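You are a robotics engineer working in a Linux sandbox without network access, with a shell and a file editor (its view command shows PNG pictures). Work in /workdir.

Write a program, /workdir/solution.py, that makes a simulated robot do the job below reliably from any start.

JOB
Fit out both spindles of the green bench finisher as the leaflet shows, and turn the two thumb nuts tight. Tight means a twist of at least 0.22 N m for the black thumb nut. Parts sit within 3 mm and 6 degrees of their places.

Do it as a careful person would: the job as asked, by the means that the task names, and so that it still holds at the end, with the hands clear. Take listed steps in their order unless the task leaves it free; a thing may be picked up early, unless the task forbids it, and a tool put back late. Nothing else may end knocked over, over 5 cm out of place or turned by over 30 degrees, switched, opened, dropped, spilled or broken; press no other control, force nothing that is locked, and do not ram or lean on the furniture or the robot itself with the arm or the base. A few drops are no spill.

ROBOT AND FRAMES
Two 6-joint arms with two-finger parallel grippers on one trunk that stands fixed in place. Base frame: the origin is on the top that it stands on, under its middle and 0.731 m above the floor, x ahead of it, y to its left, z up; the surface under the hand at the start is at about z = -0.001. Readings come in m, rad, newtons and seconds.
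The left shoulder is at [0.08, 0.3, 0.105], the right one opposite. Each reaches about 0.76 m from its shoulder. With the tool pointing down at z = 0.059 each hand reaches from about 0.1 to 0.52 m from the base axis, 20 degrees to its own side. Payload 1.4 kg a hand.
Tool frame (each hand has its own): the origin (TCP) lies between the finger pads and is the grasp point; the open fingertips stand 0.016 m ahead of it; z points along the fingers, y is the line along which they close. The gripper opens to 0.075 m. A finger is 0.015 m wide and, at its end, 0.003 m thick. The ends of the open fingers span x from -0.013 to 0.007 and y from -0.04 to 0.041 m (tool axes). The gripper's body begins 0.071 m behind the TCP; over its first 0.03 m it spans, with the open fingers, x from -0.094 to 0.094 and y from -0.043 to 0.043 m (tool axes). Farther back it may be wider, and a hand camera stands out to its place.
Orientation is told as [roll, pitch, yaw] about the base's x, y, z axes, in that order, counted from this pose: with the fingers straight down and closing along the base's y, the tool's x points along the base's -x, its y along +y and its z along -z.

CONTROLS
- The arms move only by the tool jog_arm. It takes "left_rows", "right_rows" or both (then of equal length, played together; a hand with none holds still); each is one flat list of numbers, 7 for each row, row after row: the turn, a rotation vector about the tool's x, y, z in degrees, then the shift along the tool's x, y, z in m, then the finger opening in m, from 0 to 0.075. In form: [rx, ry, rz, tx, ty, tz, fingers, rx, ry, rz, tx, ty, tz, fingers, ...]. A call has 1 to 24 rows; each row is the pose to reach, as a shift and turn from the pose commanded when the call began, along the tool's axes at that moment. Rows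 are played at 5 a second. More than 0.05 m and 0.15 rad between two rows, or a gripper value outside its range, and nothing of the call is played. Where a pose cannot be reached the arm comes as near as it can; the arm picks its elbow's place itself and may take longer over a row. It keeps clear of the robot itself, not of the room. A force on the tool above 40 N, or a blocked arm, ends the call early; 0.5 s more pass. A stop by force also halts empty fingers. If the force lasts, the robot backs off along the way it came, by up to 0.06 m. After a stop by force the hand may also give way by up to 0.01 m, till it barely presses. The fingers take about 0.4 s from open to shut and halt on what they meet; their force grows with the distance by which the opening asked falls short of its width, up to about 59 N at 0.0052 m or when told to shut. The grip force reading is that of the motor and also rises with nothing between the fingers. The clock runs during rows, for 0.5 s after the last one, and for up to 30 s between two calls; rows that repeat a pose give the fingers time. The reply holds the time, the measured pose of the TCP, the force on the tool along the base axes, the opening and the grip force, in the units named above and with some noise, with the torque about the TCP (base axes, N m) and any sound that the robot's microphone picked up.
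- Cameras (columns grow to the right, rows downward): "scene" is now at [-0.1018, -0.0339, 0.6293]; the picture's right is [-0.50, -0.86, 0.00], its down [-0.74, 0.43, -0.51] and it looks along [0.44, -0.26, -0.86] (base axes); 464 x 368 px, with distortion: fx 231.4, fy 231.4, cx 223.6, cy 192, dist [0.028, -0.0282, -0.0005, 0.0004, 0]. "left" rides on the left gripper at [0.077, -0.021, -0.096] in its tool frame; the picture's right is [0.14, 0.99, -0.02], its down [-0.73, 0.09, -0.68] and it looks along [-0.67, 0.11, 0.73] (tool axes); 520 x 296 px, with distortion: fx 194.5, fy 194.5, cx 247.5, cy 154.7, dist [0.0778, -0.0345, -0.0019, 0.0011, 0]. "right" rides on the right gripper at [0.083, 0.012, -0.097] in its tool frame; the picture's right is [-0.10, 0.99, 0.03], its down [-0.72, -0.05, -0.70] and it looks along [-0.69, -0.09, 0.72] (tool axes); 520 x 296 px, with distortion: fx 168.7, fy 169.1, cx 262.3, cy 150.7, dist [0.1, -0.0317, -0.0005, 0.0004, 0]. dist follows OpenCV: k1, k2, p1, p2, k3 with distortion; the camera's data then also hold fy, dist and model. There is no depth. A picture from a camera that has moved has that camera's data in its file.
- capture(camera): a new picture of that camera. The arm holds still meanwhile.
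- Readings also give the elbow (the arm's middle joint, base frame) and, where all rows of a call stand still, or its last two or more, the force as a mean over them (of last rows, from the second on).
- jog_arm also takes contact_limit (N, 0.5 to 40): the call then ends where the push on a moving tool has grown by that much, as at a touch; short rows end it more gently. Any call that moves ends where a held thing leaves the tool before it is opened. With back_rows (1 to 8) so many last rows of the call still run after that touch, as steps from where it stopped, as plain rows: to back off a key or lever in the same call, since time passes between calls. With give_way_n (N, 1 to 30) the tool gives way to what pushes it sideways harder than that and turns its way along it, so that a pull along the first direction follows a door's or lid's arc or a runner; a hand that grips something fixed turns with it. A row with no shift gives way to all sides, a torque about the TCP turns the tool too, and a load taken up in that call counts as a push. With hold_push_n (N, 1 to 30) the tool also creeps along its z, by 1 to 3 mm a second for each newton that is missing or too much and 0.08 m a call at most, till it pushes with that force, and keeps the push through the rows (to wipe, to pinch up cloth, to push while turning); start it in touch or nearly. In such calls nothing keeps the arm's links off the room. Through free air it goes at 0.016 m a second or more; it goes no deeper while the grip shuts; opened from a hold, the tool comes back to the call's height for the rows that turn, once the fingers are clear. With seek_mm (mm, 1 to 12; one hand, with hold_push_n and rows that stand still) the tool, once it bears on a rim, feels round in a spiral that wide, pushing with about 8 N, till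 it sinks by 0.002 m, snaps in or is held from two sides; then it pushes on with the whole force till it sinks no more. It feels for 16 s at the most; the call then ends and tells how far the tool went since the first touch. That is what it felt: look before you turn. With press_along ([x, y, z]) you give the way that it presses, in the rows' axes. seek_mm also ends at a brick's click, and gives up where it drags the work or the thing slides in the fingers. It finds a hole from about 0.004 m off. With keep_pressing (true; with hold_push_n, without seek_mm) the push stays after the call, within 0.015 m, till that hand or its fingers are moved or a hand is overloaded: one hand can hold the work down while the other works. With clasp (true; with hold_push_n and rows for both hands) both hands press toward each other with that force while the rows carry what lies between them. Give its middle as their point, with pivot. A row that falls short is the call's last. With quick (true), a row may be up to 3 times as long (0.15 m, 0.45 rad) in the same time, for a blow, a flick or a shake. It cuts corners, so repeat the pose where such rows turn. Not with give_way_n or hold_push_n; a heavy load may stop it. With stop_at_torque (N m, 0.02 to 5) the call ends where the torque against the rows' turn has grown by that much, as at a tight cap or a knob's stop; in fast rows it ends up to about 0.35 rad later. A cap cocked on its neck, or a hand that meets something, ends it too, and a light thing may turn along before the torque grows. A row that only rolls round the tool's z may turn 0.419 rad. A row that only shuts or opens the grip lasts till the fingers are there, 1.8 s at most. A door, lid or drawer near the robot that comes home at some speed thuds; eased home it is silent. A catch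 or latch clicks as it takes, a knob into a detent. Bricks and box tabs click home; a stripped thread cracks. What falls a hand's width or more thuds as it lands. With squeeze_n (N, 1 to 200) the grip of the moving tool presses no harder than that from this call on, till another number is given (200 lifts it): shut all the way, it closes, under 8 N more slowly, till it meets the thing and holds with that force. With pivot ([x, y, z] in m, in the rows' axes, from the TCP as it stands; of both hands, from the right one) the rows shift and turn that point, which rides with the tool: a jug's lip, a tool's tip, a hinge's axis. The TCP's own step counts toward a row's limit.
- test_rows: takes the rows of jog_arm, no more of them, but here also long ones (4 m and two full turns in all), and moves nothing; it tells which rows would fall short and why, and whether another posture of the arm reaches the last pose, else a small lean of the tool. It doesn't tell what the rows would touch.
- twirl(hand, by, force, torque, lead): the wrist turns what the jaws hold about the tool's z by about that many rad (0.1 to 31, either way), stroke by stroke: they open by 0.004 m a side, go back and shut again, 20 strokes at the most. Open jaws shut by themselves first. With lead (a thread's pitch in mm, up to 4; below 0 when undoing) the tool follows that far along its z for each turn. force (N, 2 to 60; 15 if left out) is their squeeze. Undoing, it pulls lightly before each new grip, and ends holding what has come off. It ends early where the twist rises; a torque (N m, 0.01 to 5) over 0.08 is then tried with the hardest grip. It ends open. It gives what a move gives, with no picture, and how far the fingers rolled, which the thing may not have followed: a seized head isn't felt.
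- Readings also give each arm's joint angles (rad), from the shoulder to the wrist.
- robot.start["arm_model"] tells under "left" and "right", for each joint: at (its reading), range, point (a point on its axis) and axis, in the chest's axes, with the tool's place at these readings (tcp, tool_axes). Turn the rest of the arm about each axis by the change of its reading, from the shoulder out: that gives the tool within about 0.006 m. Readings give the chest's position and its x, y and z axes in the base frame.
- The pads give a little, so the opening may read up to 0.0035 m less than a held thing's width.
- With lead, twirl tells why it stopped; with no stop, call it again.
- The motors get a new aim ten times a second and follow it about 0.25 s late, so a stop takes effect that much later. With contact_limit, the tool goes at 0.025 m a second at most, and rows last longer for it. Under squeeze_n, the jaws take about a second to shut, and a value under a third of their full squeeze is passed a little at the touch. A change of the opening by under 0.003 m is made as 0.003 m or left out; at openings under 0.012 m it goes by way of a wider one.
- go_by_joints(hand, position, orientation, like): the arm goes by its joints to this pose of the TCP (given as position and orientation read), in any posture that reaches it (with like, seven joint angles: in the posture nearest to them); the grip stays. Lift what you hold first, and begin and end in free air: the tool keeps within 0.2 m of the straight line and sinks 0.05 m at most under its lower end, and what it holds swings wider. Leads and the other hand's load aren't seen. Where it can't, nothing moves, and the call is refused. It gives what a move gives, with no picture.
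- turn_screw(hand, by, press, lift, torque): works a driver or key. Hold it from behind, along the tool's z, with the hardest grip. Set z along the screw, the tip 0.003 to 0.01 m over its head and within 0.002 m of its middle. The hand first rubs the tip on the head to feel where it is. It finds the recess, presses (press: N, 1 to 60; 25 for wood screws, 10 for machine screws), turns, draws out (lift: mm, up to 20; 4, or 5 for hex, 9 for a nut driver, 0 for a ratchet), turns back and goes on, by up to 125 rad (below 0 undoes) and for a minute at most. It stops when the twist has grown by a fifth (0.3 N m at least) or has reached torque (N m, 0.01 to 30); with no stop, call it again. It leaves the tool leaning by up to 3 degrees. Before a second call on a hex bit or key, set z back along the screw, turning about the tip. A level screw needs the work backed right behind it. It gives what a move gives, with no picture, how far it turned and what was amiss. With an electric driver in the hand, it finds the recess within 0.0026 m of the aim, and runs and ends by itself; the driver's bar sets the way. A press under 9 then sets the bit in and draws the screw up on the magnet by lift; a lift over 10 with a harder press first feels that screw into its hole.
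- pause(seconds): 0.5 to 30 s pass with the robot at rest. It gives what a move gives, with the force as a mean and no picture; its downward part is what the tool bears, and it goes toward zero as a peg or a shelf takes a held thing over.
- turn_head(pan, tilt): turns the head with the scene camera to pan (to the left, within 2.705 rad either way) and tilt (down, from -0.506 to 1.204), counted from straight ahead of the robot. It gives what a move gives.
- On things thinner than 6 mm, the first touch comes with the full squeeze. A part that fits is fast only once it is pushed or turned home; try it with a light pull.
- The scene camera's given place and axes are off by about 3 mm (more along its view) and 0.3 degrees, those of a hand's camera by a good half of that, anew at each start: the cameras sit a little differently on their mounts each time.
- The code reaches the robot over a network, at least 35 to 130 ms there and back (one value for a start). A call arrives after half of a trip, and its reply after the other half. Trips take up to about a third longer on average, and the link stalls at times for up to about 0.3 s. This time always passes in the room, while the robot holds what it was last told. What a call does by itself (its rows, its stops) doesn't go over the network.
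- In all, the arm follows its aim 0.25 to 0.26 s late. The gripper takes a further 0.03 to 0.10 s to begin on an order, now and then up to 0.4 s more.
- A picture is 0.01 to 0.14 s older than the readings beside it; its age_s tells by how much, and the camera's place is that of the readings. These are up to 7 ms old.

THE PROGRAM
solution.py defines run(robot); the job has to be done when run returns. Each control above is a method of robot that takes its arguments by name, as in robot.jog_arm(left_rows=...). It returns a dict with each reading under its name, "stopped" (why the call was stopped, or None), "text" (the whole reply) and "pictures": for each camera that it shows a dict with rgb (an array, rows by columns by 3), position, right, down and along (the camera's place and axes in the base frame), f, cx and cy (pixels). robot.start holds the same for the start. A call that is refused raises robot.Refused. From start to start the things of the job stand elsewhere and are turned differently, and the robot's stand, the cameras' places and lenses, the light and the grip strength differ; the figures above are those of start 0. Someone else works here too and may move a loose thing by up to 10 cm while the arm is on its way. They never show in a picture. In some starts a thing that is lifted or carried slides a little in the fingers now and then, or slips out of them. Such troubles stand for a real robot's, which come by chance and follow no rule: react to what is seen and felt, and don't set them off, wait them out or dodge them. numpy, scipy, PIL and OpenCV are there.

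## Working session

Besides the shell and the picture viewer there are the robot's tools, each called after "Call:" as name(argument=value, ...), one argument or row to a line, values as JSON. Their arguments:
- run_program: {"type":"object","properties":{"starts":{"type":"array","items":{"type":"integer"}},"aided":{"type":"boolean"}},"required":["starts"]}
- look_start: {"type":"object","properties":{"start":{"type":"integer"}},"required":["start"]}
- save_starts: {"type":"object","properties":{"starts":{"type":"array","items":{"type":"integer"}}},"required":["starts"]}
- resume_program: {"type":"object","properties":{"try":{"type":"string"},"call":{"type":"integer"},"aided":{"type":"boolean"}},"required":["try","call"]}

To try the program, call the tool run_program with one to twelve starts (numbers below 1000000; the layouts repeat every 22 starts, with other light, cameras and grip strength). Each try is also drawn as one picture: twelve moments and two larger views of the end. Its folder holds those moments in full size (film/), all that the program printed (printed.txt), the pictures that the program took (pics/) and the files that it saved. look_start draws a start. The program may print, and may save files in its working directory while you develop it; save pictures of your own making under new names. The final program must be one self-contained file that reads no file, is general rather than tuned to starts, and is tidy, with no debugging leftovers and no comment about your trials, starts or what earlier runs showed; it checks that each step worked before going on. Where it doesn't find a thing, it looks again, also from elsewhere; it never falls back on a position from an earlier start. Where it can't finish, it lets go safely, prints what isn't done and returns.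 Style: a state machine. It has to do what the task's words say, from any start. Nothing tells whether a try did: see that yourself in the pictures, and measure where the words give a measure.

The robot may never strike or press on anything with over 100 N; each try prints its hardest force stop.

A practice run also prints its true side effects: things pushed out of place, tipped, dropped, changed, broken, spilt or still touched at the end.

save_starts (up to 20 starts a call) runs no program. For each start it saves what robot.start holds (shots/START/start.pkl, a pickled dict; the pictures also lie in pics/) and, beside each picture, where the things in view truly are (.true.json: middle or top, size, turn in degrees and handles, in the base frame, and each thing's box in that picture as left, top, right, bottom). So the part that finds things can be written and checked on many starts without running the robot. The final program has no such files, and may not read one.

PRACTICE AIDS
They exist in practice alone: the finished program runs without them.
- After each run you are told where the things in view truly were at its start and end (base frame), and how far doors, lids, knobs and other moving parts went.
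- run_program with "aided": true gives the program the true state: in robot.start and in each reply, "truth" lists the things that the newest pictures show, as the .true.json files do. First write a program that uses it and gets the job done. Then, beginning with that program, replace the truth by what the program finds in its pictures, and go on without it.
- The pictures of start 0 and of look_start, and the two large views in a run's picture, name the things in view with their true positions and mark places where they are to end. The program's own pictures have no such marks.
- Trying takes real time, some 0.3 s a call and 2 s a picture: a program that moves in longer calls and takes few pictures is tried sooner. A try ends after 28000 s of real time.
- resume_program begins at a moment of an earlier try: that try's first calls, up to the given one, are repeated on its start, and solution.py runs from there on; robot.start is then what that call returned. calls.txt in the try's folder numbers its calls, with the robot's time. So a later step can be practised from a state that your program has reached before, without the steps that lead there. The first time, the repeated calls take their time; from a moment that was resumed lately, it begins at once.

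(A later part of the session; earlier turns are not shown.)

View /workdir/v/m0.png

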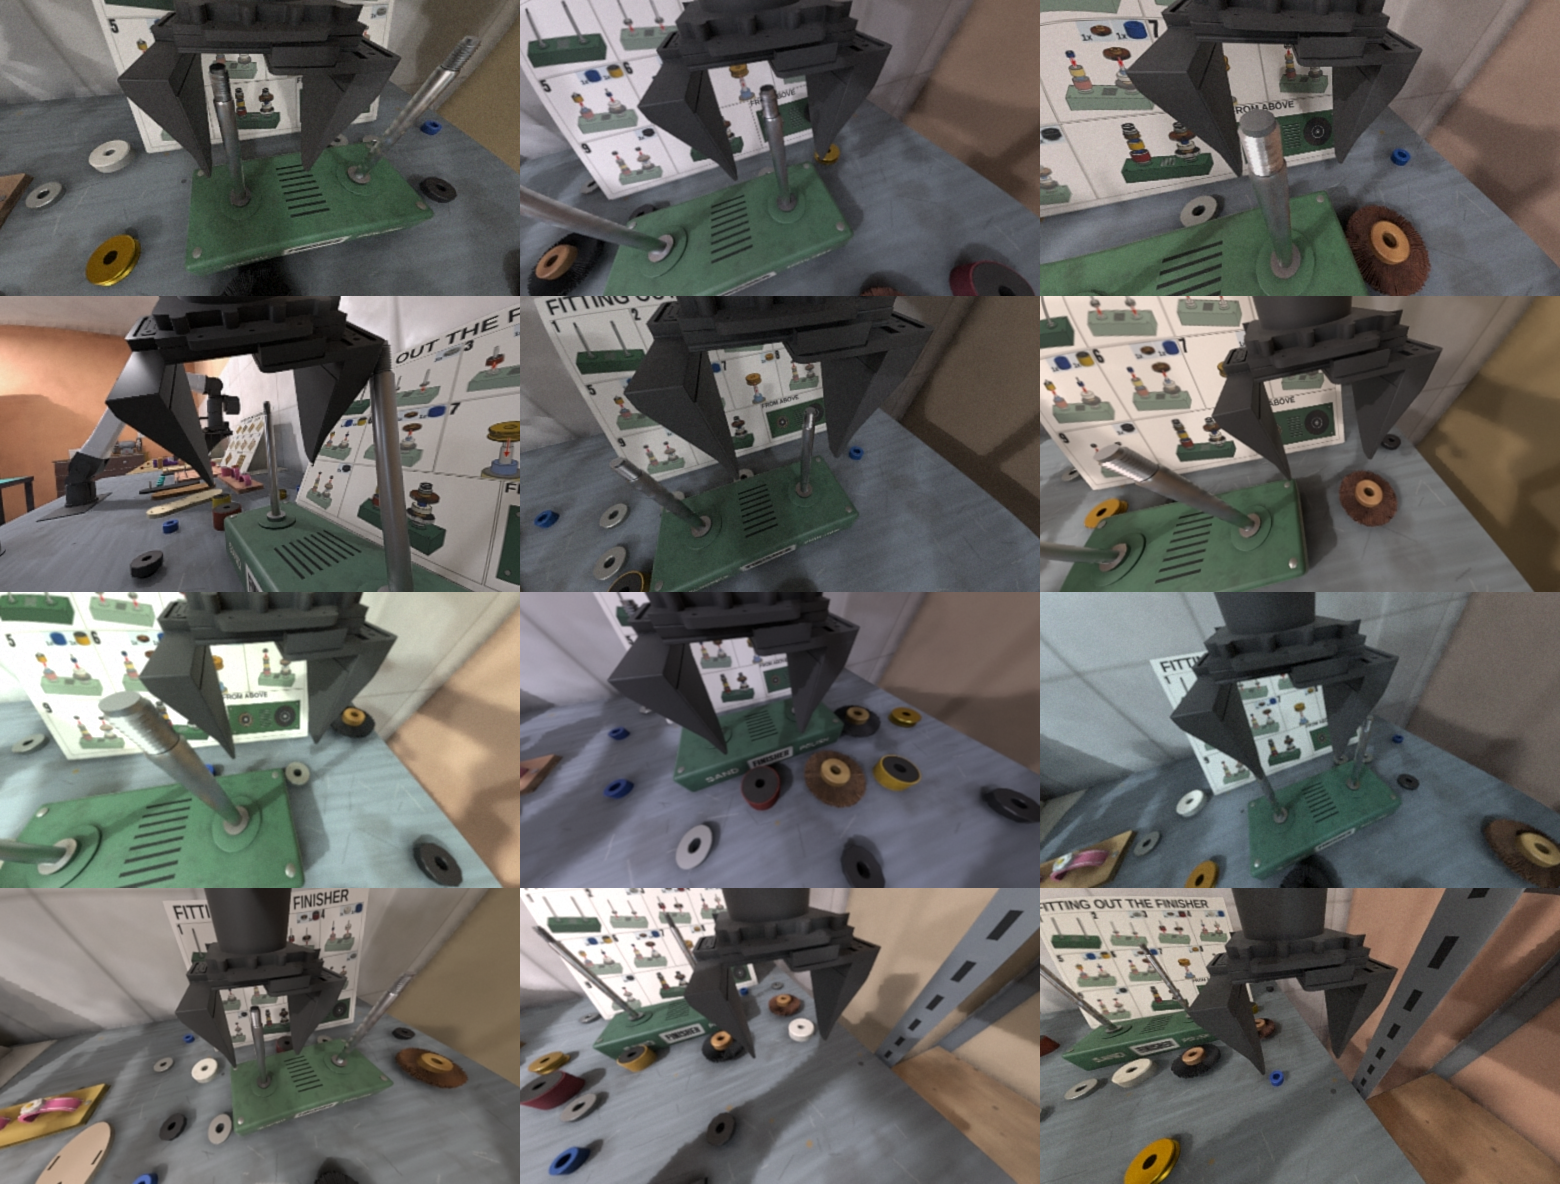

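```bash
cd /workdir; cat > dev/kin.py <<'E'
import numpy as np
import cv2
from scipy.spatial.transform import Rotation

DOWN = np.diag([-1.0, 1.0, -1.0])
UP = np.array([0.0, 0.0, 1.0])
JOINTS = [0, 1, 3, 4, 5, 6]


def rot(axis, angle):
    """Rotation matrices about a base axis (0, 1, 2), for one angle or many."""
    c, s = np.cos(angle), np.sin(angle)
    i, j = (axis + 1) % 3, (axis + 2) % 3
    m = np.zeros(np.shape(angle) + (3, 3))
    m[..., axis, axis] = 1.0
    m[..., i, i], m[..., j, j], m[..., i, j], m[..., j, i] = c, c, -s, s
    return m


def rotvec(m):
    return Rotation.from_matrix(m).as_rotvec()


def turn_by(v):
    return Rotation.from_rotvec(v).as_matrix()


def attitude(yaw, lean):
    """Tool axes with level jaws; the fingers lean by `lean` toward the heading `yaw`."""
    return rot(2, yaw) @ rot(1, -np.asarray(lean)) @ DOWN


def read_pose(reply, hand):
    turn = Rotation.from_euler("xyz", reply[hand + "_orientation"]).as_matrix()
    return np.array(reply[hand + "_position"], float), turn @ DOWN


class Chain:
    """Kinematics of one arm. Its angles: azimuth, three pitches, wrist yaw and roll."""

    def __init__(self, start, hand):
        model = start["arm_model"][hand]
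        chest = np.array(start["chest position"])
        point = np.array(model["point"])[JOINTS] + chest
        axis = np.array(model["axis"])[JOINTS]
        tool = Rotation.from_matrix(np.array(model["tool_axes"]).T).as_matrix()
        azimuth = np.arctan2(-axis[1, 0], axis[1, 1])
        plane = rot(2, azimuth)
        self.base = np.array([point[0, 0], point[0, 1], point[1, 2]])
        wrist = point[5] + axis[5] * ((point[4] - point[5]) @ axis[5])
        self.offset = (point[1] - self.base) @ plane[:, 0]
        self.links = np.linalg.norm(np.diff([point[1], point[2], point[3], wrist], axis=0), axis=1)
        self.hand = tool.T @ (np.array(model["tcp"]) + chest - wrist)
        q = self.inverse(np.array(model["tcp"]) + chest, tool)
        pitched = plane @ rot(1, q[1] + q[2] + q[3])
        own = [UP, plane[:, 1], plane[:, 1], plane[:, 1], pitched[:, 0], tool[:, 2]]
        self.sign = np.sign(np.sum(axis * own, axis=1))
        self.zero = q - self.sign * np.array(model["at"])[JOINTS]
        ends = self.sign[:, None] * np.array(model["range"])[JOINTS] + self.zero[:, None]
        self.low, self.high = ends.min(axis=1), ends.max(axis=1)

    def angles(self, readings):
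        return self.sign * np.array(readings)[JOINTS] + self.zero

    def skeleton(self, q):
        """Shoulder, elbow, wrist pitch, wrist yaw and TCP points, and the tool's axes."""
        q = np.asarray(q)
        turn = rot(2, q[..., 0])
        points = [self.base + turn[..., 0] * self.offset]
        for k in range(3):
            turn = turn @ rot(1, q[..., k + 1])
            points.append(points[-1] + turn[..., 2] * self.links[k])
        turn = turn @ rot(0, q[..., 4]) @ rot(2, q[..., 5])
        points.append(points[-1] + turn @ self.hand)
        return np.stack(points, axis=-2), turn

    def forward(self, q):
        points, turn = self.skeleton(q)
        return points[..., 4, :], turn

    def inverse(self, position, turn):
        """Elbow-up angles for tool poses; NaN where the arm is too short."""
        wrist = position - turn @ self.hand - self.base
        azimuth = np.arctan2(wrist[..., 1], wrist[..., 0])
        local = rot(2, -azimuth) @ turn
        pitch = np.arctan2(local[..., 0, 2], local[..., 2, 2]) % (2 * np.pi)
        yaw = -np.arcsin(np.clip(local[..., 1, 2], -1, 1))
        roll = np.arctan2(local[..., 1, 0], local[..., 1, 1])
        upper, fore, neck = self.links
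        out = np.hypot(wrist[..., 0], wrist[..., 1]) - self.offset - neck * np.sin(pitch)
        high = wrist[..., 2] - neck * np.cos(pitch)
        cosine = (out ** 2 + high ** 2 - upper ** 2 - fore ** 2) / (2 * upper * fore)
        elbow = np.arccos(np.where(np.abs(cosine) <= 1, cosine, np.nan))
        shoulder = np.arctan2(out, high) - np.arctan2(fore * np.sin(elbow), upper + fore * np.cos(elbow))
        return np.stack([azimuth, shoulder, elbow, pitch - shoulder - elbow, yaw, roll], axis=-1)

    def slack(self, q):
        """The least distance of the joints from their stops; negative where out of reach."""
        return np.nan_to_num(np.minimum(q - self.low, self.high - q).min(axis=-1), nan=-9.0)

    def jacobian(self, q):
        """The TCP's shift (rows 0-2) and turn (rows 3-5) for each joint."""
        position, turn = self.forward(q)
        moved, turned = self.forward(q + 1e-5 * np.eye(6))
        return np.vstack([(moved - position).T, rotvec(turned @ turn.T).T]) / 1e-5
E
cat > dev/rec.py <<'E'

import pickle, time, os
class Rec:
    def __init__(s, robot):
        s.r=robot; s.start=robot.start; s.Refused=robot.Refused; s.log=[('start',{},robot.start,'')]; s.tag=''
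    def __getattr__(s,n):
        f=getattr(s.r,n)
        def g(**k):
            t=time.time()
            r=f(**k); r['_dt']=time.time()-t; s.log.append((n,k,r,s.tag)); return r
        return g
    def save(s):
        pickle.dump(s.log,open('log.pkl','wb'))
E
cat > dev/simple.py <<'E'

class SArm:
    def __init__(s, robot, hand):
        s.robot=robot; s.hand=hand; s.c=Chain(robot.start,hand); s.last=robot.start
        s.cmd=s.c.inverse(*read_pose(robot.start,hand)); s.w=0.075
    def q(s): return s.c.angles(s.last[s.hand+'_joint angles'])
    def sync(s,p,R):
        o=Rotation.from_matrix(R@DOWN).as_euler('xyz')
        s.cmd=s.c.inverse(np.array(p),R)
        s.last=s.robot.go_by_joints(hand=s.hand,position=list(map(float,p)),orientation=list(map(float,o)))
        s.last['_cmd']=s.cmd.copy(); s.last['_hand']=s.hand
        return s.last
    def play(s,qs,w=None,**k):
        if w is not None: s.w=w
        qs=list(qs)
        while qs:
            part,qs=qs[:24],qs[24:]
            p0,R0=s.c.forward(s.cmd); rows=[]
            for q in part:
                p,R=s.c.forward(q); rows+=[*np.degrees(rotvec(R0.T@R)),*(R0.T@(p-p0)),s.w]
            s.last=s.robot.jog_arm(**{s.hand+'_rows':[float(x) for x in rows]},**k)
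            s.cmd=np.array(part[-1]); s.last['_cmd']=s.cmd.copy(); s.last['_hand']=s.hand
            if s.last['stopped']: print('STOP',s.last['stopped']); break
        return s.last
    def joint(s,q,step=0.035,hold=0,**k):
        n=1
        while True:
            qs=s.cmd+np.linspace(0,1,n+1)[:,None]*(q-s.cmd); p,R=s.c.forward(qs)
            if np.linalg.norm(np.diff(p,axis=0),axis=1).max()<step and np.linalg.norm(rotvec(R[1:]@R[:-1].transpose(0,2,1)),axis=1).max()<step*3: break
            n+=1
        return s.play(list(qs[1:])+[q]*hold,**k)
    def line(s,p,R,step=0.03,hold=0,**k):
        p=np.array(p,float); p0,R0=s.c.forward(s.cmd); v=rotvec(R@R0.T)
        n=int(max(np.linalg.norm(p-p0)/step,np.linalg.norm(v)/(3*step)))+1
        t=np.linspace(0,1,n+1)[1:,None]
        qs=s.c.inverse(p0+t*(p-p0),turn_by(t*v)@R0)
        assert s.c.slack(qs).min()>0,(p,qs)
        return s.play(list(qs)+[qs[-1]]*hold,**k)
    def to(s,p,yaw,lean,**k):
        q=s.c.inverse(np.array(p,float),attitude(yaw,lean)); assert s.c.slack(q)>0,(p,q)
        return s.joint(q,**k)
E
cat > dev/t.py <<'E'
import pickle,sys; sys.path.insert(0,'dev')
from kin import *
np.set_printoptions(precision=4,suppress=True,linewidth=160)
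for i in [0,4,11]:
    s=pickle.load(open(f'shots/{i}/start.pkl','rb'))
    for h in ['left','right']:
        c=Chain(s,h); print(c.base,c.offset,c.links,c.hand,c.sign,c.zero); 
        q=c.angles(s[h+'_joint angles']); p,R=c.forward(q); pm,Rm=read_pose(s,h); print('  ',p-pm,rotvec(R@Rm.T),c.inverse(p,R)-q)
print(c.low,c.high)
for z in [.18,.2,.22,.25,.3]:
    print(z,[min([l for l in np.arange(0,1.5,.01) if c.slack(c.inverse(np.array([.06+r,-.3,z]),attitude(0,l)))>0.0]+[9]).round(2).item() for r in [.2,.25,.3,.35,.4,.45]])
E
python3 dev/t.py
```

```text
[0.0599 0.3    0.1049] 0.020002209936644224 [0.264  0.2522 0.074 ] [0.0439 0.     0.1663] [-1.  1.  1.  1. -1. -1.] [-0.0002 -0.0002 -0.24    0.2402  1.5708 -0.0001]
   [-0.0004  0.0001 -0.0003] [-0.0008  0.0007  0.0019] [ 0. -0.  0. -0. -0.  0.]
[ 0.0599 -0.3     0.1049] 0.020024235097468597 [0.264  0.2522 0.0741] [ 0.044  -0.      0.1662] [1. 1. 1. 1. 1. 1.] [ 0.0001  0.0003 -0.2408  0.2405 -1.5708  0.0001]
   [-0.0001 -0.0002 -0.0001] [-0.0007  0.0013 -0.0019] [ 0.  0.  0. -0.  0.  0.]
[0.0602 0.3    0.105 ] 0.020002127483531255 [0.264  0.2523 0.074 ] [0.0439 0.     0.1663] [-1.  1.  1.  1. -1. -1.] [ 0.     -0.0005 -0.2395  0.2401  1.5707 -0.    ]
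   [ 0.0001 -0.0002  0.    ] [ 0.0003 -0.0002  0.001 ] [ 0.  0. -0. -0.  0.  0.]
[ 0.0602 -0.3     0.105 ] 0.020017234174980216 [0.264  0.2522 0.0741] [ 0.044  -0.      0.1663] [1. 1. 1. 1. 1. 1.] [ 0.0001  0.0002 -0.2404  0.2402 -1.5707  0.0001]
   [ 0.0004  0.0002 -0.0001] [0.0002 0.0001 0.0003] [-0.  0. -0. -0.  0.  0.]
[0.0601 0.3    0.1049] 0.020002192349445624 [0.264  0.2523 0.0741] [ 0.044  -0.      0.1663] [-1.  1.  1.  1. -1. -1.] [ 0.0001 -0.     -0.2404  0.2404  1.5708  0.0001]
   [-0.0002  0.0001  0.0003] [ 0.0002 -0.0003 -0.    ] [ 0. -0.  0. -0.  0.  0.]
[ 0.0601 -0.3     0.1049] 0.019994499217526725 [0.264  0.2523 0.0741] [ 0.044  -0.      0.1662] [1. 1. 1. 1. 1. 1.] [ 0.0002 -0.0002 -0.2401  0.2402 -1.5708 -0.    ]
   [ 0.0001 -0.0001  0.0004] [-0.0011 -0.0011  0.0012] [ 0.  0. -0.  0.  0.  0.]
[-2.5829 -1.5361 -0.2052 -1.2957 -1.5358 -2.0595] [3.0196 2.0592 2.8142 1.7761 1.5359 2.0595]
0.18 [0.01, 0.01, 0.05, 0.11, 0.2, 0.31]
0.2 [0.12, 0.1, 0.13, 0.18, 0.26, 0.37]
0.22 [0.21, 0.19, 0.2, 0.25, 0.32, 0.43]
0.25 [0.35, 0.31, 0.32, 0.35, 0.42, 0.52]
0.3 [0.57, 0.51, 0.5, 0.53, 0.59, 0.68]
```

```bash
cd /workdir; cat > dev/e1.py <<'E'

def run(robot):
    robot=Rec(robot)
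    try: main(robot)
    finally: robot.save()
def main(robot):
    print(os.getcwd())
    a=SArm(robot,'right'); l=SArm(robot,'left')
    robot.tag='still'
    a.play([a.cmd]*2); print(a.last['text']); print(a.last.keys(), a.last['pictures'].keys())
    a.play([a.cmd]*2)
    robot.tag='sync'
    a.sync([0.19,-0.58,0.2],attitude(-1.0,0.4)); print(a.last['text'])
    p,R=l.c.forward(l.cmd); l.line(p+[-.05,0,.03],attitude(0,.1))
    l.sync([0.25,0.3,0.2],attitude(0,0.4))
    robot.tag='scene'
    r=robot.capture(camera='scene'); print(r['text'])
    q0=a.cmd.copy()
    for j in range(6):
        robot.tag=f'sweep{j}'
        for d in [4,8,7,6,5,4,3,2,1,0,-1,-2,-1,0,1,2,3,4,0]:
            q=q0.copy(); q[j]+=d*0.006; a.play([q])
    robot.tag='views'
    for p,yaw,lean in [([.2,-.5,.25],-.6,.4),([.25,-.3,.25],0,.4),([.25,-.15,.25],.5,.4),([.25,-.15,.25],-.5,.6),([.3,-.0,.12],.9,0.1),([.3,-.0,.12],0,0.0),([.3,-.0,.12],1.8,0.0),([.2,-.1,.12],1,0.0),([.45,-.03,.1],.6,0.2),([.25,-.15,.25],.5,.4),([.36,-.22,.27],.2,.5),([.36,-.35,.27],-.2,.5),([.45,-.3,.3],0,.7)]:
        try: a.to(p,yaw,lean,hold=1)
        except AssertionError as e: print(e); continue
        robot.capture(camera='right'); robot.capture(camera='scene')
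    robot.tag='grip'
    a.to([.28,-.08,.25],.9,.5)
    l.to([.28,.14,.25],-1.4,.9)
    for yaw,lean,w in [(.9,.5,.075),(0,.6,.075),(0,.6,0.0),(1.57,.6,0.0),(1.57,.6,0.075)]:
        try: a.to([.28,-.08,.25],yaw,lean,w=w,hold=3)
        except AssertionError as e: print(e); continue
        robot.capture(camera='left'); robot.capture(camera='right'); robot.capture(camera='scene')
E
cat dev/kin.py dev/rec.py dev/simple.py dev/e1.py > solution.py
```

```text
(no output)
```

Call:
run_program(
  starts=[11],
  aided=true,
)

```text
start 11: the program ran to its end; ended at 151 s after 178 calls; force stops 0; side effects: none; picture: runs/004_start11/film.png
truly, at the start (base frame, m): steel flange middle [0.351, -0.124, -0.005], turned -136.0 degrees; red sanding drum middle [0.477, -0.285, 0.006], turned 145.0 degrees; blue spacer middle [0.584, -0.031, -0.002], turned 143.0 degrees; yellow sanding drum middle [0.159, -0.05, 0.004], turned 70.0 degrees; blue spacer middle [0.115, -0.497, -0.002], turned 122.0 degrees; brass burnishing disc middle [0.176, -0.323, -0.002], turned 161.0 degrees; steel flange middle [0.192, -0.437, -0.005], turned 1.0 degrees; steel flange middle [0.509, 0.008, -0.005], turned -1.0 degrees; black round brush middle [0.237, -0.261, 0.008], turned 21.0 degrees; white felt mop middle [0.465, -0.09, 0.0], turned 49.0 degrees; blue spacer middle [0.315, -0.033, -0.002], turned 87.0 degrees; brown round brush middle [0.368, -0.514, 0.008], turned 151.0 degrees; black thumb nut middle [0.372, -0.053, -0.001], turned -2.0 degrees; black thumb nut middle [0.45, -0.562, -0.001], turned 45.0 degrees; pink heel cup middle [0.439, 0.315, 0.015], turned 3.0 degrees; pink buckle strap middle [0.448, 0.235, 0.02], turned 3.0 degrees
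truly, at the end (base frame, m): steel flange middle [0.351, -0.124, -0.005], turned -136.0 degrees; red sanding drum middle [0.477, -0.285, 0.006], turned 145.0 degrees; blue spacer middle [0.584, -0.031, -0.002], turned 143.0 degrees; yellow sanding drum middle [0.159, -0.05, 0.004], turned 70.0 degrees; blue spacer middle [0.115, -0.497, -0.002], turned 122.0 degrees; brass burnishing disc middle [0.176, -0.323, -0.002], turned 161.0 degrees; steel flange middle [0.192, -0.437, -0.005], turned 1.0 degrees; steel flange middle [0.509, 0.008, -0.005], turned -1.0 degrees; black round brush middle [0.237, -0.261, 0.008], turned 21.0 degrees; white felt mop middle [0.465, -0.09, 0.0], turned 49.0 degrees; blue spacer middle [0.315, -0.033, -0.002], turned 87.0 degrees; brown round brush middle [0.368, -0.514, 0.008], turned 151.0 degrees; black thumb nut middle [0.372, -0.053, -0.001], turned -2.0 degrees; black thumb nut middle [0.45, -0.562, -0.001], turned 45.0 degrees; right cork midsole middle [0.272, 0.225, -0.003], turned -3.0 degrees; right cream footbed middle [0.329, 0.076, -0.005], turned -9.0 degrees
/workdir/runs/004_start11
clock: 1.0
left_position: [0.3995, 0.2912, 0.1153]
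left_orientation: [-0.021, -0.001, 0.005]
left_ft_force: [-0.4, -0.4, -0.2]
left_mean force: [0.48, 0.08, 0.1]
left_wrist_torque: [-0.02, 0.02, -0.03]
left_width: 0.075
left_grip_force: 0.0
left_joint angles: [0.014, 0.433, 0.0, 1.333, 1.372, 1.55, 0.017]
left_elbow: [0.191, 0.298, 0.345]
right_position: [0.1905, -0.6289, 0.1147]
right_orientation: [-0.005, -0.012, -0.025]
right_ft_force: [-0.3, -0.6, 0.5]
right_mean force: [-0.13, -0.05, -0.08]
right_wrist_torque: [-0.05, -0.03, -0.01]
right_width: 0.075
right_grip_force: 0.0
right_joint angles: [-1.087, 0.382, 0.0, 1.405, 1.342, 1.564, -1.063]
right_elbow: [0.1149, -0.4049, 0.3499]
right joints allow a turn about the tool's z of: [3.316, -0.873]
chest position: [0.0001, -0.0, 0.1049]
chest axes: [[1.0, 0.0, 0.0], [0.0, 1.0, 0.0], [0.0, 0.0, 1.0]]
head pan, tilt: [-0.456, 1.021]
dict_keys(['stopped', 'text', 'clock', 'left_position', 'left_orientation', 'left_ft_force', 'left_mean force', 'left_wrist_torque', 'left_width', 'left_grip_force', 'left_joint angles', 'left_elbow', 'right_position', 'right_orientation', 'right_ft_force', 'right_mean force', 'right_wrist_torque', 'right_width', 'right_grip_force', 'right_joint angles', 'right_elbow', "right joints allow a turn about the tool's z of", 'chest position', 'chest axes', 'head pan, tilt', 'truth', 'pictures', '_dt', '_cmd', '_hand']) dict_keys([])
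clock: 3.1
left_position: [0.3995, 0.2912, 0.1153]
left_orientation: [-0.021, -0.001, 0.005]
left_ft_force: [0.4, -0.6, 0.2]
left_wrist_torque: [-0.01, 0.03, -0.02]
left_width: 0.075
left_grip_force: 0.1
left_joint angles: [0.014, 0.433, 0.0, 1.333, 1.372, 1.55, 0.017]
left_elbow: [0.191, 0.298, 0.345]
right_position: [0.1833, -0.5776, 0.207]
right_orientation: [-0.049, -0.391, -0.908]
right_ft_force: [1.3, -1.3, 2.5]
right_wrist_torque: [0.08, 0.15, 0.04]
right_width: 0.075
right_grip_force: 0.0
right_joint angles: [-1.143, -0.033, 0.0, 1.534, 1.248, 1.529, -0.218]
right_elbow: [0.065, -0.3101, 0.3686]
chest position: [0.0001, -0.0, 0.1049]
chest axes: [[1.0, 0.0, 0.0], [0.0, 1.0, 0.0], [0.0, 0.0, 1.0]]
head pan, tilt: [-0.456, 1.021]
taken
([0.25, -0.15, 0.25], array([ 0.90519726, -0.09668546,  1.18073713,  1.94524014,  0.5906705 ,
        1.37099908]))
```

```bash
cd /workdir; ls runs/004_start11 runs/004_start11/pics | head -30; cat > dev/t.py <<'E'
import pickle,sys; sys.path.insert(0,'dev')
from kin import *
np.set_printoptions(precision=1,suppress=True,linewidth=180)
L=pickle.load(open('runs/004_start11/log.pkl','rb'))
C={h:Chain(L[0][2],h) for h in ['left','right']}
q0=None
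print(sum(r.get('_dt',0) for _,_,r,_ in L), np.mean([r['_dt'] for n,_,r,_ in L if n=='capture']), np.mean([r['_dt'] for n,_,r,_ in L if n=='jog_arm']))
sw={}
for n,k,r,tag in L:
    if '_cmd' not in r: continue
    h=r['_hand'];c=C[h];q=c.angles(r[h+'_joint angles'])
    if tag=='sync' and h=='right': q0=r['_cmd']
    if tag.startswith('sweep'):
        j=int(tag[-1]); sw.setdefault(j,[]).append(f"{(r['_cmd']-q0)[j]*1e3:.0f}:{(q-q0)[j]*1e3:.0f}")
    else: print(tag,h,r['clock'],'dq',(q-r['_cmd'])*1e3,'dp',(np.array(r[h+'_position'])-c.forward(r['_cmd'])[0])*1e3,r[h+'_ft_force'],r[h+'_wrist_torque'], np.round(c.jacobian(q).T@np.r_[r[h+'_ft_force'],r[h+'_wrist_torque']],2).tolist())
for j in sw: print(j,' '.join(sw[j]))
E
python3 dev/t.py
```

```text
runs/004_start11:
calls.txt
film
film.png
log.pkl
pics
printed.txt
solution.py

runs/004_start11/pics:
000_left.json
000_left.png
000_right.json
000_right.png
000_scene.json
000_scene.png
007_scene.json
007_scene.png
139_right.json
139_right.png
141_scene.json
141_scene.png
143_right.json
143_right.png
144_scene.json
144_scene.png
146_right.json
146_right.png
147_scene.json
147_scene.png
86.6837956905365 0.3575678586959839 0.5234046876430511
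still right 1.0 dq [-0.  -1.2 -0.1 -2.2 -0.5 -1.2] dp [-0.1 -0.2 -0.1] [-0.3, -0.6, 0.5] [-0.05, -0.03, -0.01] [-0.19, -0.22, -0.27, -0.14, 0.11, -0.02]
still right 2.0 dq [-0.  -1.2 -0.1 -2.2 -0.5 -1.2] dp [-0.1 -0.2 -0.1] [0.0, -0.4, 0.3] [-0.03, -0.02, -0.02] [-0.07, -0.13, -0.19, -0.12, 0.04, 0.0]
sync right 3.1 dq [  5.   -9.4 -20.5  33.3  15.6 -81.7] dp [-6.7  2.4  7. ] [1.3, -1.3, 2.5] [0.08, 0.15, 0.04] [0.24, -0.4, -0.88, -0.41, -0.02, -0.06]
sync left 4.2 dq [ 12.6   5.6 -19.8  28.5  21.5  10.5] dp [-2.5  0.2  3.8] [4.1, 1.9, 4.1] [-0.02, 0.04, -0.07] [0.51, -0.88, -1.78, -0.86, -0.28, 0.15]
sync left 5.4 dq [ -1.9  -5.3 -20.1  -9.2  17.8  -6.9] dp [ 4.5 -3.9  7.4] [0.7, 0.5, 2.8] [-0.1, -0.02, 0.02] [0.12, -0.44, -0.93, -0.36, 0.01, -0.04]
views right 100.6 dq [-10.1  11.6  25.1 -26.9  16.   16.1] dp [-1.3 -6.7 -8. ] [-0.4, 0.2, -4.2] [-0.11, -0.01, -0.08] [-0.13, 0.81, 1.09, 0.19, 0.14, 0.04]
views right 103.0 dq [ -2.1  13.2  -8.3 -30.6 -17.8 -16.2] dp [10.3  1.9  1.6] [2.5, -2.0, 2.9] [0.02, -0.12, 0.11] [-0.29, -0.27, -1.16, -0.88, 0.26, -0.18]
views right 105.1 dq [ -6.2 -15.   37.9  13.1 -15.3 -15.8] dp [-8.1 -5.9 -7.4] [-0.5, -2.8, -3.5] [-0.05, 0.12, 0.1] [-0.34, 0.57, 1.31, 0.79, 0.23, -0.18]
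views right 107.6 dq [ -1.4 -26.6  43.2   9.7  17.6  22.4] dp [ -5.2 -10.9  -0. ] [-4.4, -5.1, -2.7] [-0.13, 0.03, -0.07] [0.01, 0.97, 2.18, 1.68, 0.02, 0.07]
views right 110.6 dq [  6.2 -22.8  28.9 -32.8  16.2 -22. ] dp [ 0.7 -0.6  0.7] [-7.2, -6.2, -2.7] [-0.01, -0.12, 0.06] [0.72, 0.76, 2.51, 2.14, -0.01, -0.33]
views right 115.3 dq [ -6.1 -12.3   7.6 -20.   12.2  20.8] dp [ 4.  -0.4  2.7] [-0.4, -0.8, 0.2] [0.01, -0.12, -0.09] [-0.17, -0.16, 0.06, 0.14, 0.12, 0.11]
views right 117.9 dq [  7.6  30.4 -17.7  17.6  12.2 -20.6] dp [ 1.2 -0.2 -2.2] [2.3, 4.1, 2.4] [-0.12, -0.02, 0.07] [0.19, -0.39, -1.57, -0.91, 0.03, -0.06]
views right 121.0 dq [  7.5   7.9 -36.1   1.5  15.1  -7.5] dp [4.4 3.4 5.5] [-5.2, -3.4, -1.4] [-0.01, -0.1, 0.08] [0.16, 0.57, 1.25, 1.45, 0.01, -0.08]
views right 124.0 dq [ -5.2  13.  -18.1  20.1 -13.3 -15.8] dp [-1.2 -0.2  1. ] [3.3, -0.1, 4.7] [-0.04, 0.11, 0.07] [-0.44, -0.56, -1.43, -0.72, 0.31, -0.13]
views right 126.2 dq [  6.1 -18.   29.8  20.5  16.7  18.5] dp [-10.6  -2.7  -4.7] [-4.4, -0.5, -5.4] [-0.03, 0.09, -0.07] [0.12, 0.9, 2.09, 1.49, -0.1, 0.07]
views right 128.1 dq [ 2.8  2.3  9.8 17.9 18.9 16.6] dp [-5.  -0.9 -4.3] [3.5, -0.5, 4.9] [-0.03, 0.13, -0.09] [-0.06, -0.68, -1.64, -1.04, 0.09, 0.06]
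views right 130.0 dq [  0.  -30.3  49.7   5.9  17.2  20.9] dp [-10.8  -1.9  -5.9] [-5.7, -0.6, -6.2] [0.01, 0.1, -0.08] [-0.32, 1.25, 2.52, 2.04, 0.14, 0.03]
grip right 132.9 dq [ -7.3  31.9 -29.7 -15.5  12.2  16.6] dp [10.7  5.8  0.9] [4.1, 5.0, 4.5] [0.04, -0.12, -0.11] [0.12, -0.54, -2.24, -1.95, -0.03, 0.07]
grip left 136.5 dq [ 10.9 -14.4  23.4  30.  -27.8 -23.8] dp [-7.8  8.4 -8.1] [-4.0, 0.4, -4.0] [0.15, 0.14, 0.06] [-0.46, 0.53, 1.86, 1.29, -0.18, -0.28]
grip right 137.9 dq [ -5.3  29.9 -27.7 -15.5  12.2  14.6] dp [10.2  5.8  0.5] [3.6, 2.6, 4.0] [0.03, -0.06, -0.09] [-0.3, -0.63, -1.8, -1.4, 0.16, 0.02]
grip right 141.3 dq [ -2.9  -3.    6.  -29.8 -12.4 -14.2] dp [2.4 4.8 1. ] [1.0, -0.5, 0.8] [0.05, -0.01, 0.09] [-0.25, -0.25, -0.3, -0.15, 0.15, -0.07]
grip right 143.5 dq [ -2.9  -5.    6.  -24.8 -12.4 -10.2] dp [2.  4.  0.9] [1.8, 0.4, 2.7] [0.07, -0.01, 0.11] [-0.2, -0.65, -1.02, -0.56, 0.21, -0.03]
grip right 148.3 dq [  7.6  -9.3  17.2 -27.9  19.3  17.6] dp [ 1.9  0.8 -1. ] [-4.3, -0.5, -3.4] [0.0, -0.08, -0.09] [0.75, 0.39, 1.38, 1.02, -0.21, 0.22]
grip right 150.9 dq [  9.6 -11.3  17.2 -28.9  21.3  17.6] dp [ 1.5  1.2 -0.8] [0.4, 0.5, 0.1] [0.01, 0.03, 0.01] [0.03, 0.08, -0.09, -0.13, -0.05, -0.01]
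0 24:15 48:45 42:45 36:41 30:38 24:36 18:31 12:24 6:19 0:10 -6:5 -12:-4 -6:-4 0:-0 6:3 12:7 18:14 24:14 0:7
1 24:10 48:31 42:33 36:33 30:33 24:31 18:31 12:31 6:31 0:15 -6:14 -12:14 -6:14 0:14 6:14 12:14 18:14 24:14 0:14
2 24:11 48:37 42:35 36:35 30:35 24:35 18:35 12:35 6:35 0:21 -6:21 -12:11 -6:11 0:11 6:11 12:11 18:11 24:11 0:11
3 24:14 48:21 42:22 36:22 30:22 24:22 18:22 12:22 6:22 0:21 -6:19 -12:8 -6:7 0:7 6:7 12:7 18:7 24:7 0:7
4 24:14 48:25 42:32 36:30 30:30 24:30 18:28 12:28 6:25 0:21 -6:11 -12:7 -6:7 0:7 6:9 12:9 18:11 24:12 0:9
5 24:2 48:24 42:31 36:31 30:31 24:31 18:30 12:28 6:24 0:23 -6:12 -12:10 -6:10 0:10 6:12 12:12 18:12 24:12 0:10
```

View /workdir/runs/004_start11/film.png

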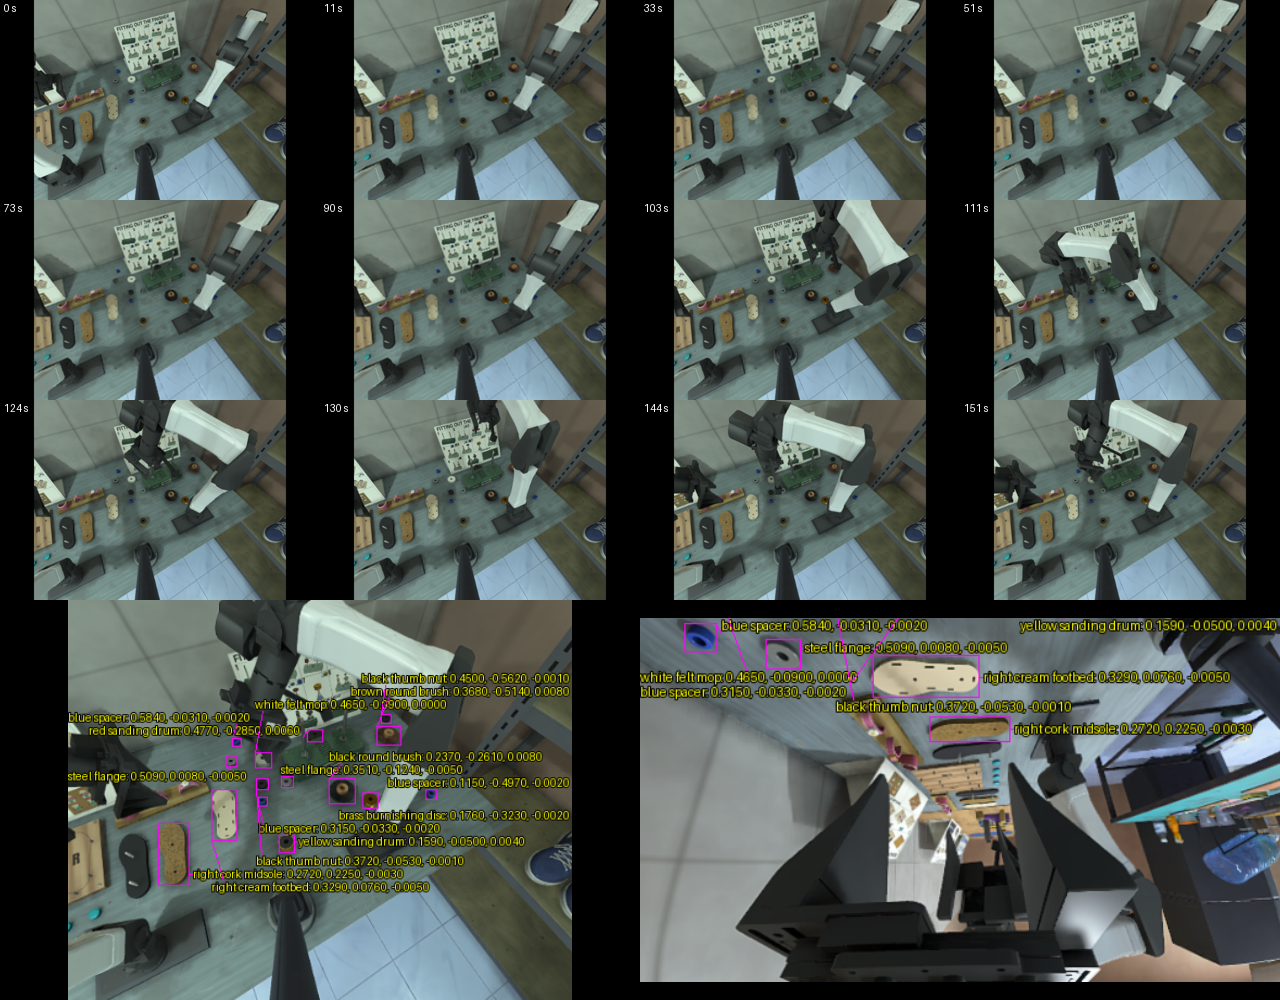

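```bash
cd /workdir; cat > dev/t.py <<'E'
import pickle,sys; sys.path.insert(0,'dev')
from kin import *
from scipy.optimize import least_squares
np.set_printoptions(precision=1,suppress=True,linewidth=180)
L=pickle.load(open('runs/004_start11/log.pkl','rb'))
S=set()
for n,k,r,tag in L:
    for t in r['truth'] if isinstance(r['truth'],list) else r['truth']['things']: S.add((t['name'],tuple(t['centre'])))
print(sorted(S))
V=[r for n,k,r,tag in L if n=='capture' and tag=='views' and k['camera']=='right']
print(V[1]['truth'][:3] if isinstance(V[1]['truth'],list) else V[1]['truth'].keys())
ims=[r['pictures']['right']['rgb'][::-1,::-1,::-1] for r in V]
cv2.imwrite(f'v/m0.png',np.vstack([np.hstack(ims[r*3:r*3+3]) for r in range(4)]))
G=[r['pictures']['left']['rgb'][::-1,::-1,::-1] for n,k,r,tag in L if n=='capture' and tag=='grip' and k['camera']=='left']
H=[cv2.resize(r['pictures']['scene']['rgb'][0:200,80:280,::-1],(520,520),interpolation=cv2.INTER_CUBIC) for n,k,r,tag in L if n=='capture' and tag=='grip' and k['camera']=='scene']
cv2.imwrite(f'v/m1.png',np.vstack([np.hstack([G[0],G[2],G[4]]),np.hstack([H[0],H[2],H[4]])]))
E
python3 dev/t.py
```

```text
[('black round brush', (0.237, -0.261, 0.008)), ('black thumb nut', (0.372, -0.053, -0.001)), ('black thumb nut', (0.45, -0.562, -0.001)), ('blue spacer', (0.115, -0.497, -0.002)), ('blue spacer', (0.315, -0.033, -0.002)), ('blue spacer', (0.584, -0.031, -0.002)), ('brass burnishing disc', (0.176, -0.323, -0.002)), ('brown round brush', (0.368, -0.514, 0.008)), ('pink buckle strap', (0.448, 0.235, 0.02)), ('pink flower strap', (0.452, 0.148, 0.015)), ('pink heel cup', (0.439, 0.315, 0.015)), ('red sanding drum', (0.477, -0.285, 0.006)), ('right black outsole', (0.284, 0.319, 0.009)), ('right cork midsole', (0.272, 0.225, -0.003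)), ('right cream footbed', (0.329, 0.076, -0.005)), ('steel flange', (0.192, -0.437, -0.005)), ('steel flange', (0.351, -0.124, -0.005)), ('steel flange', (0.476, -0.388, -0.005)), ('steel flange', (0.509, 0.008, -0.005)), ('white felt mop', (0.465, -0.09, 0.0)), ('yellow sanding drum', (0.159, -0.05, 0.004))]
[{'name': 'steel flange', 'centre': [0.351, -0.124, -0.005], 'size': [0.037, 0.037, 0.01], 'yaw': -136.0, 'tilt': 0, 'foot_top_z': [-0.009, 0.0]}, {'name': 'red sanding drum', 'centre': [0.477, -0.285, 0.006], 'size': [0.05, 0.05, 0.031], 'yaw': 145.0, 'tilt': 0, 'foot_top_z': [-0.009, 0.022]}, {'name': 'blue spacer', 'centre': [0.584, -0.031, -0.002], 'size': [0.024, 0.024, 0.015], 'yaw': 143.0, 'tilt': 0, 'foot_top_z': [-0.009, 0.005]}]
```

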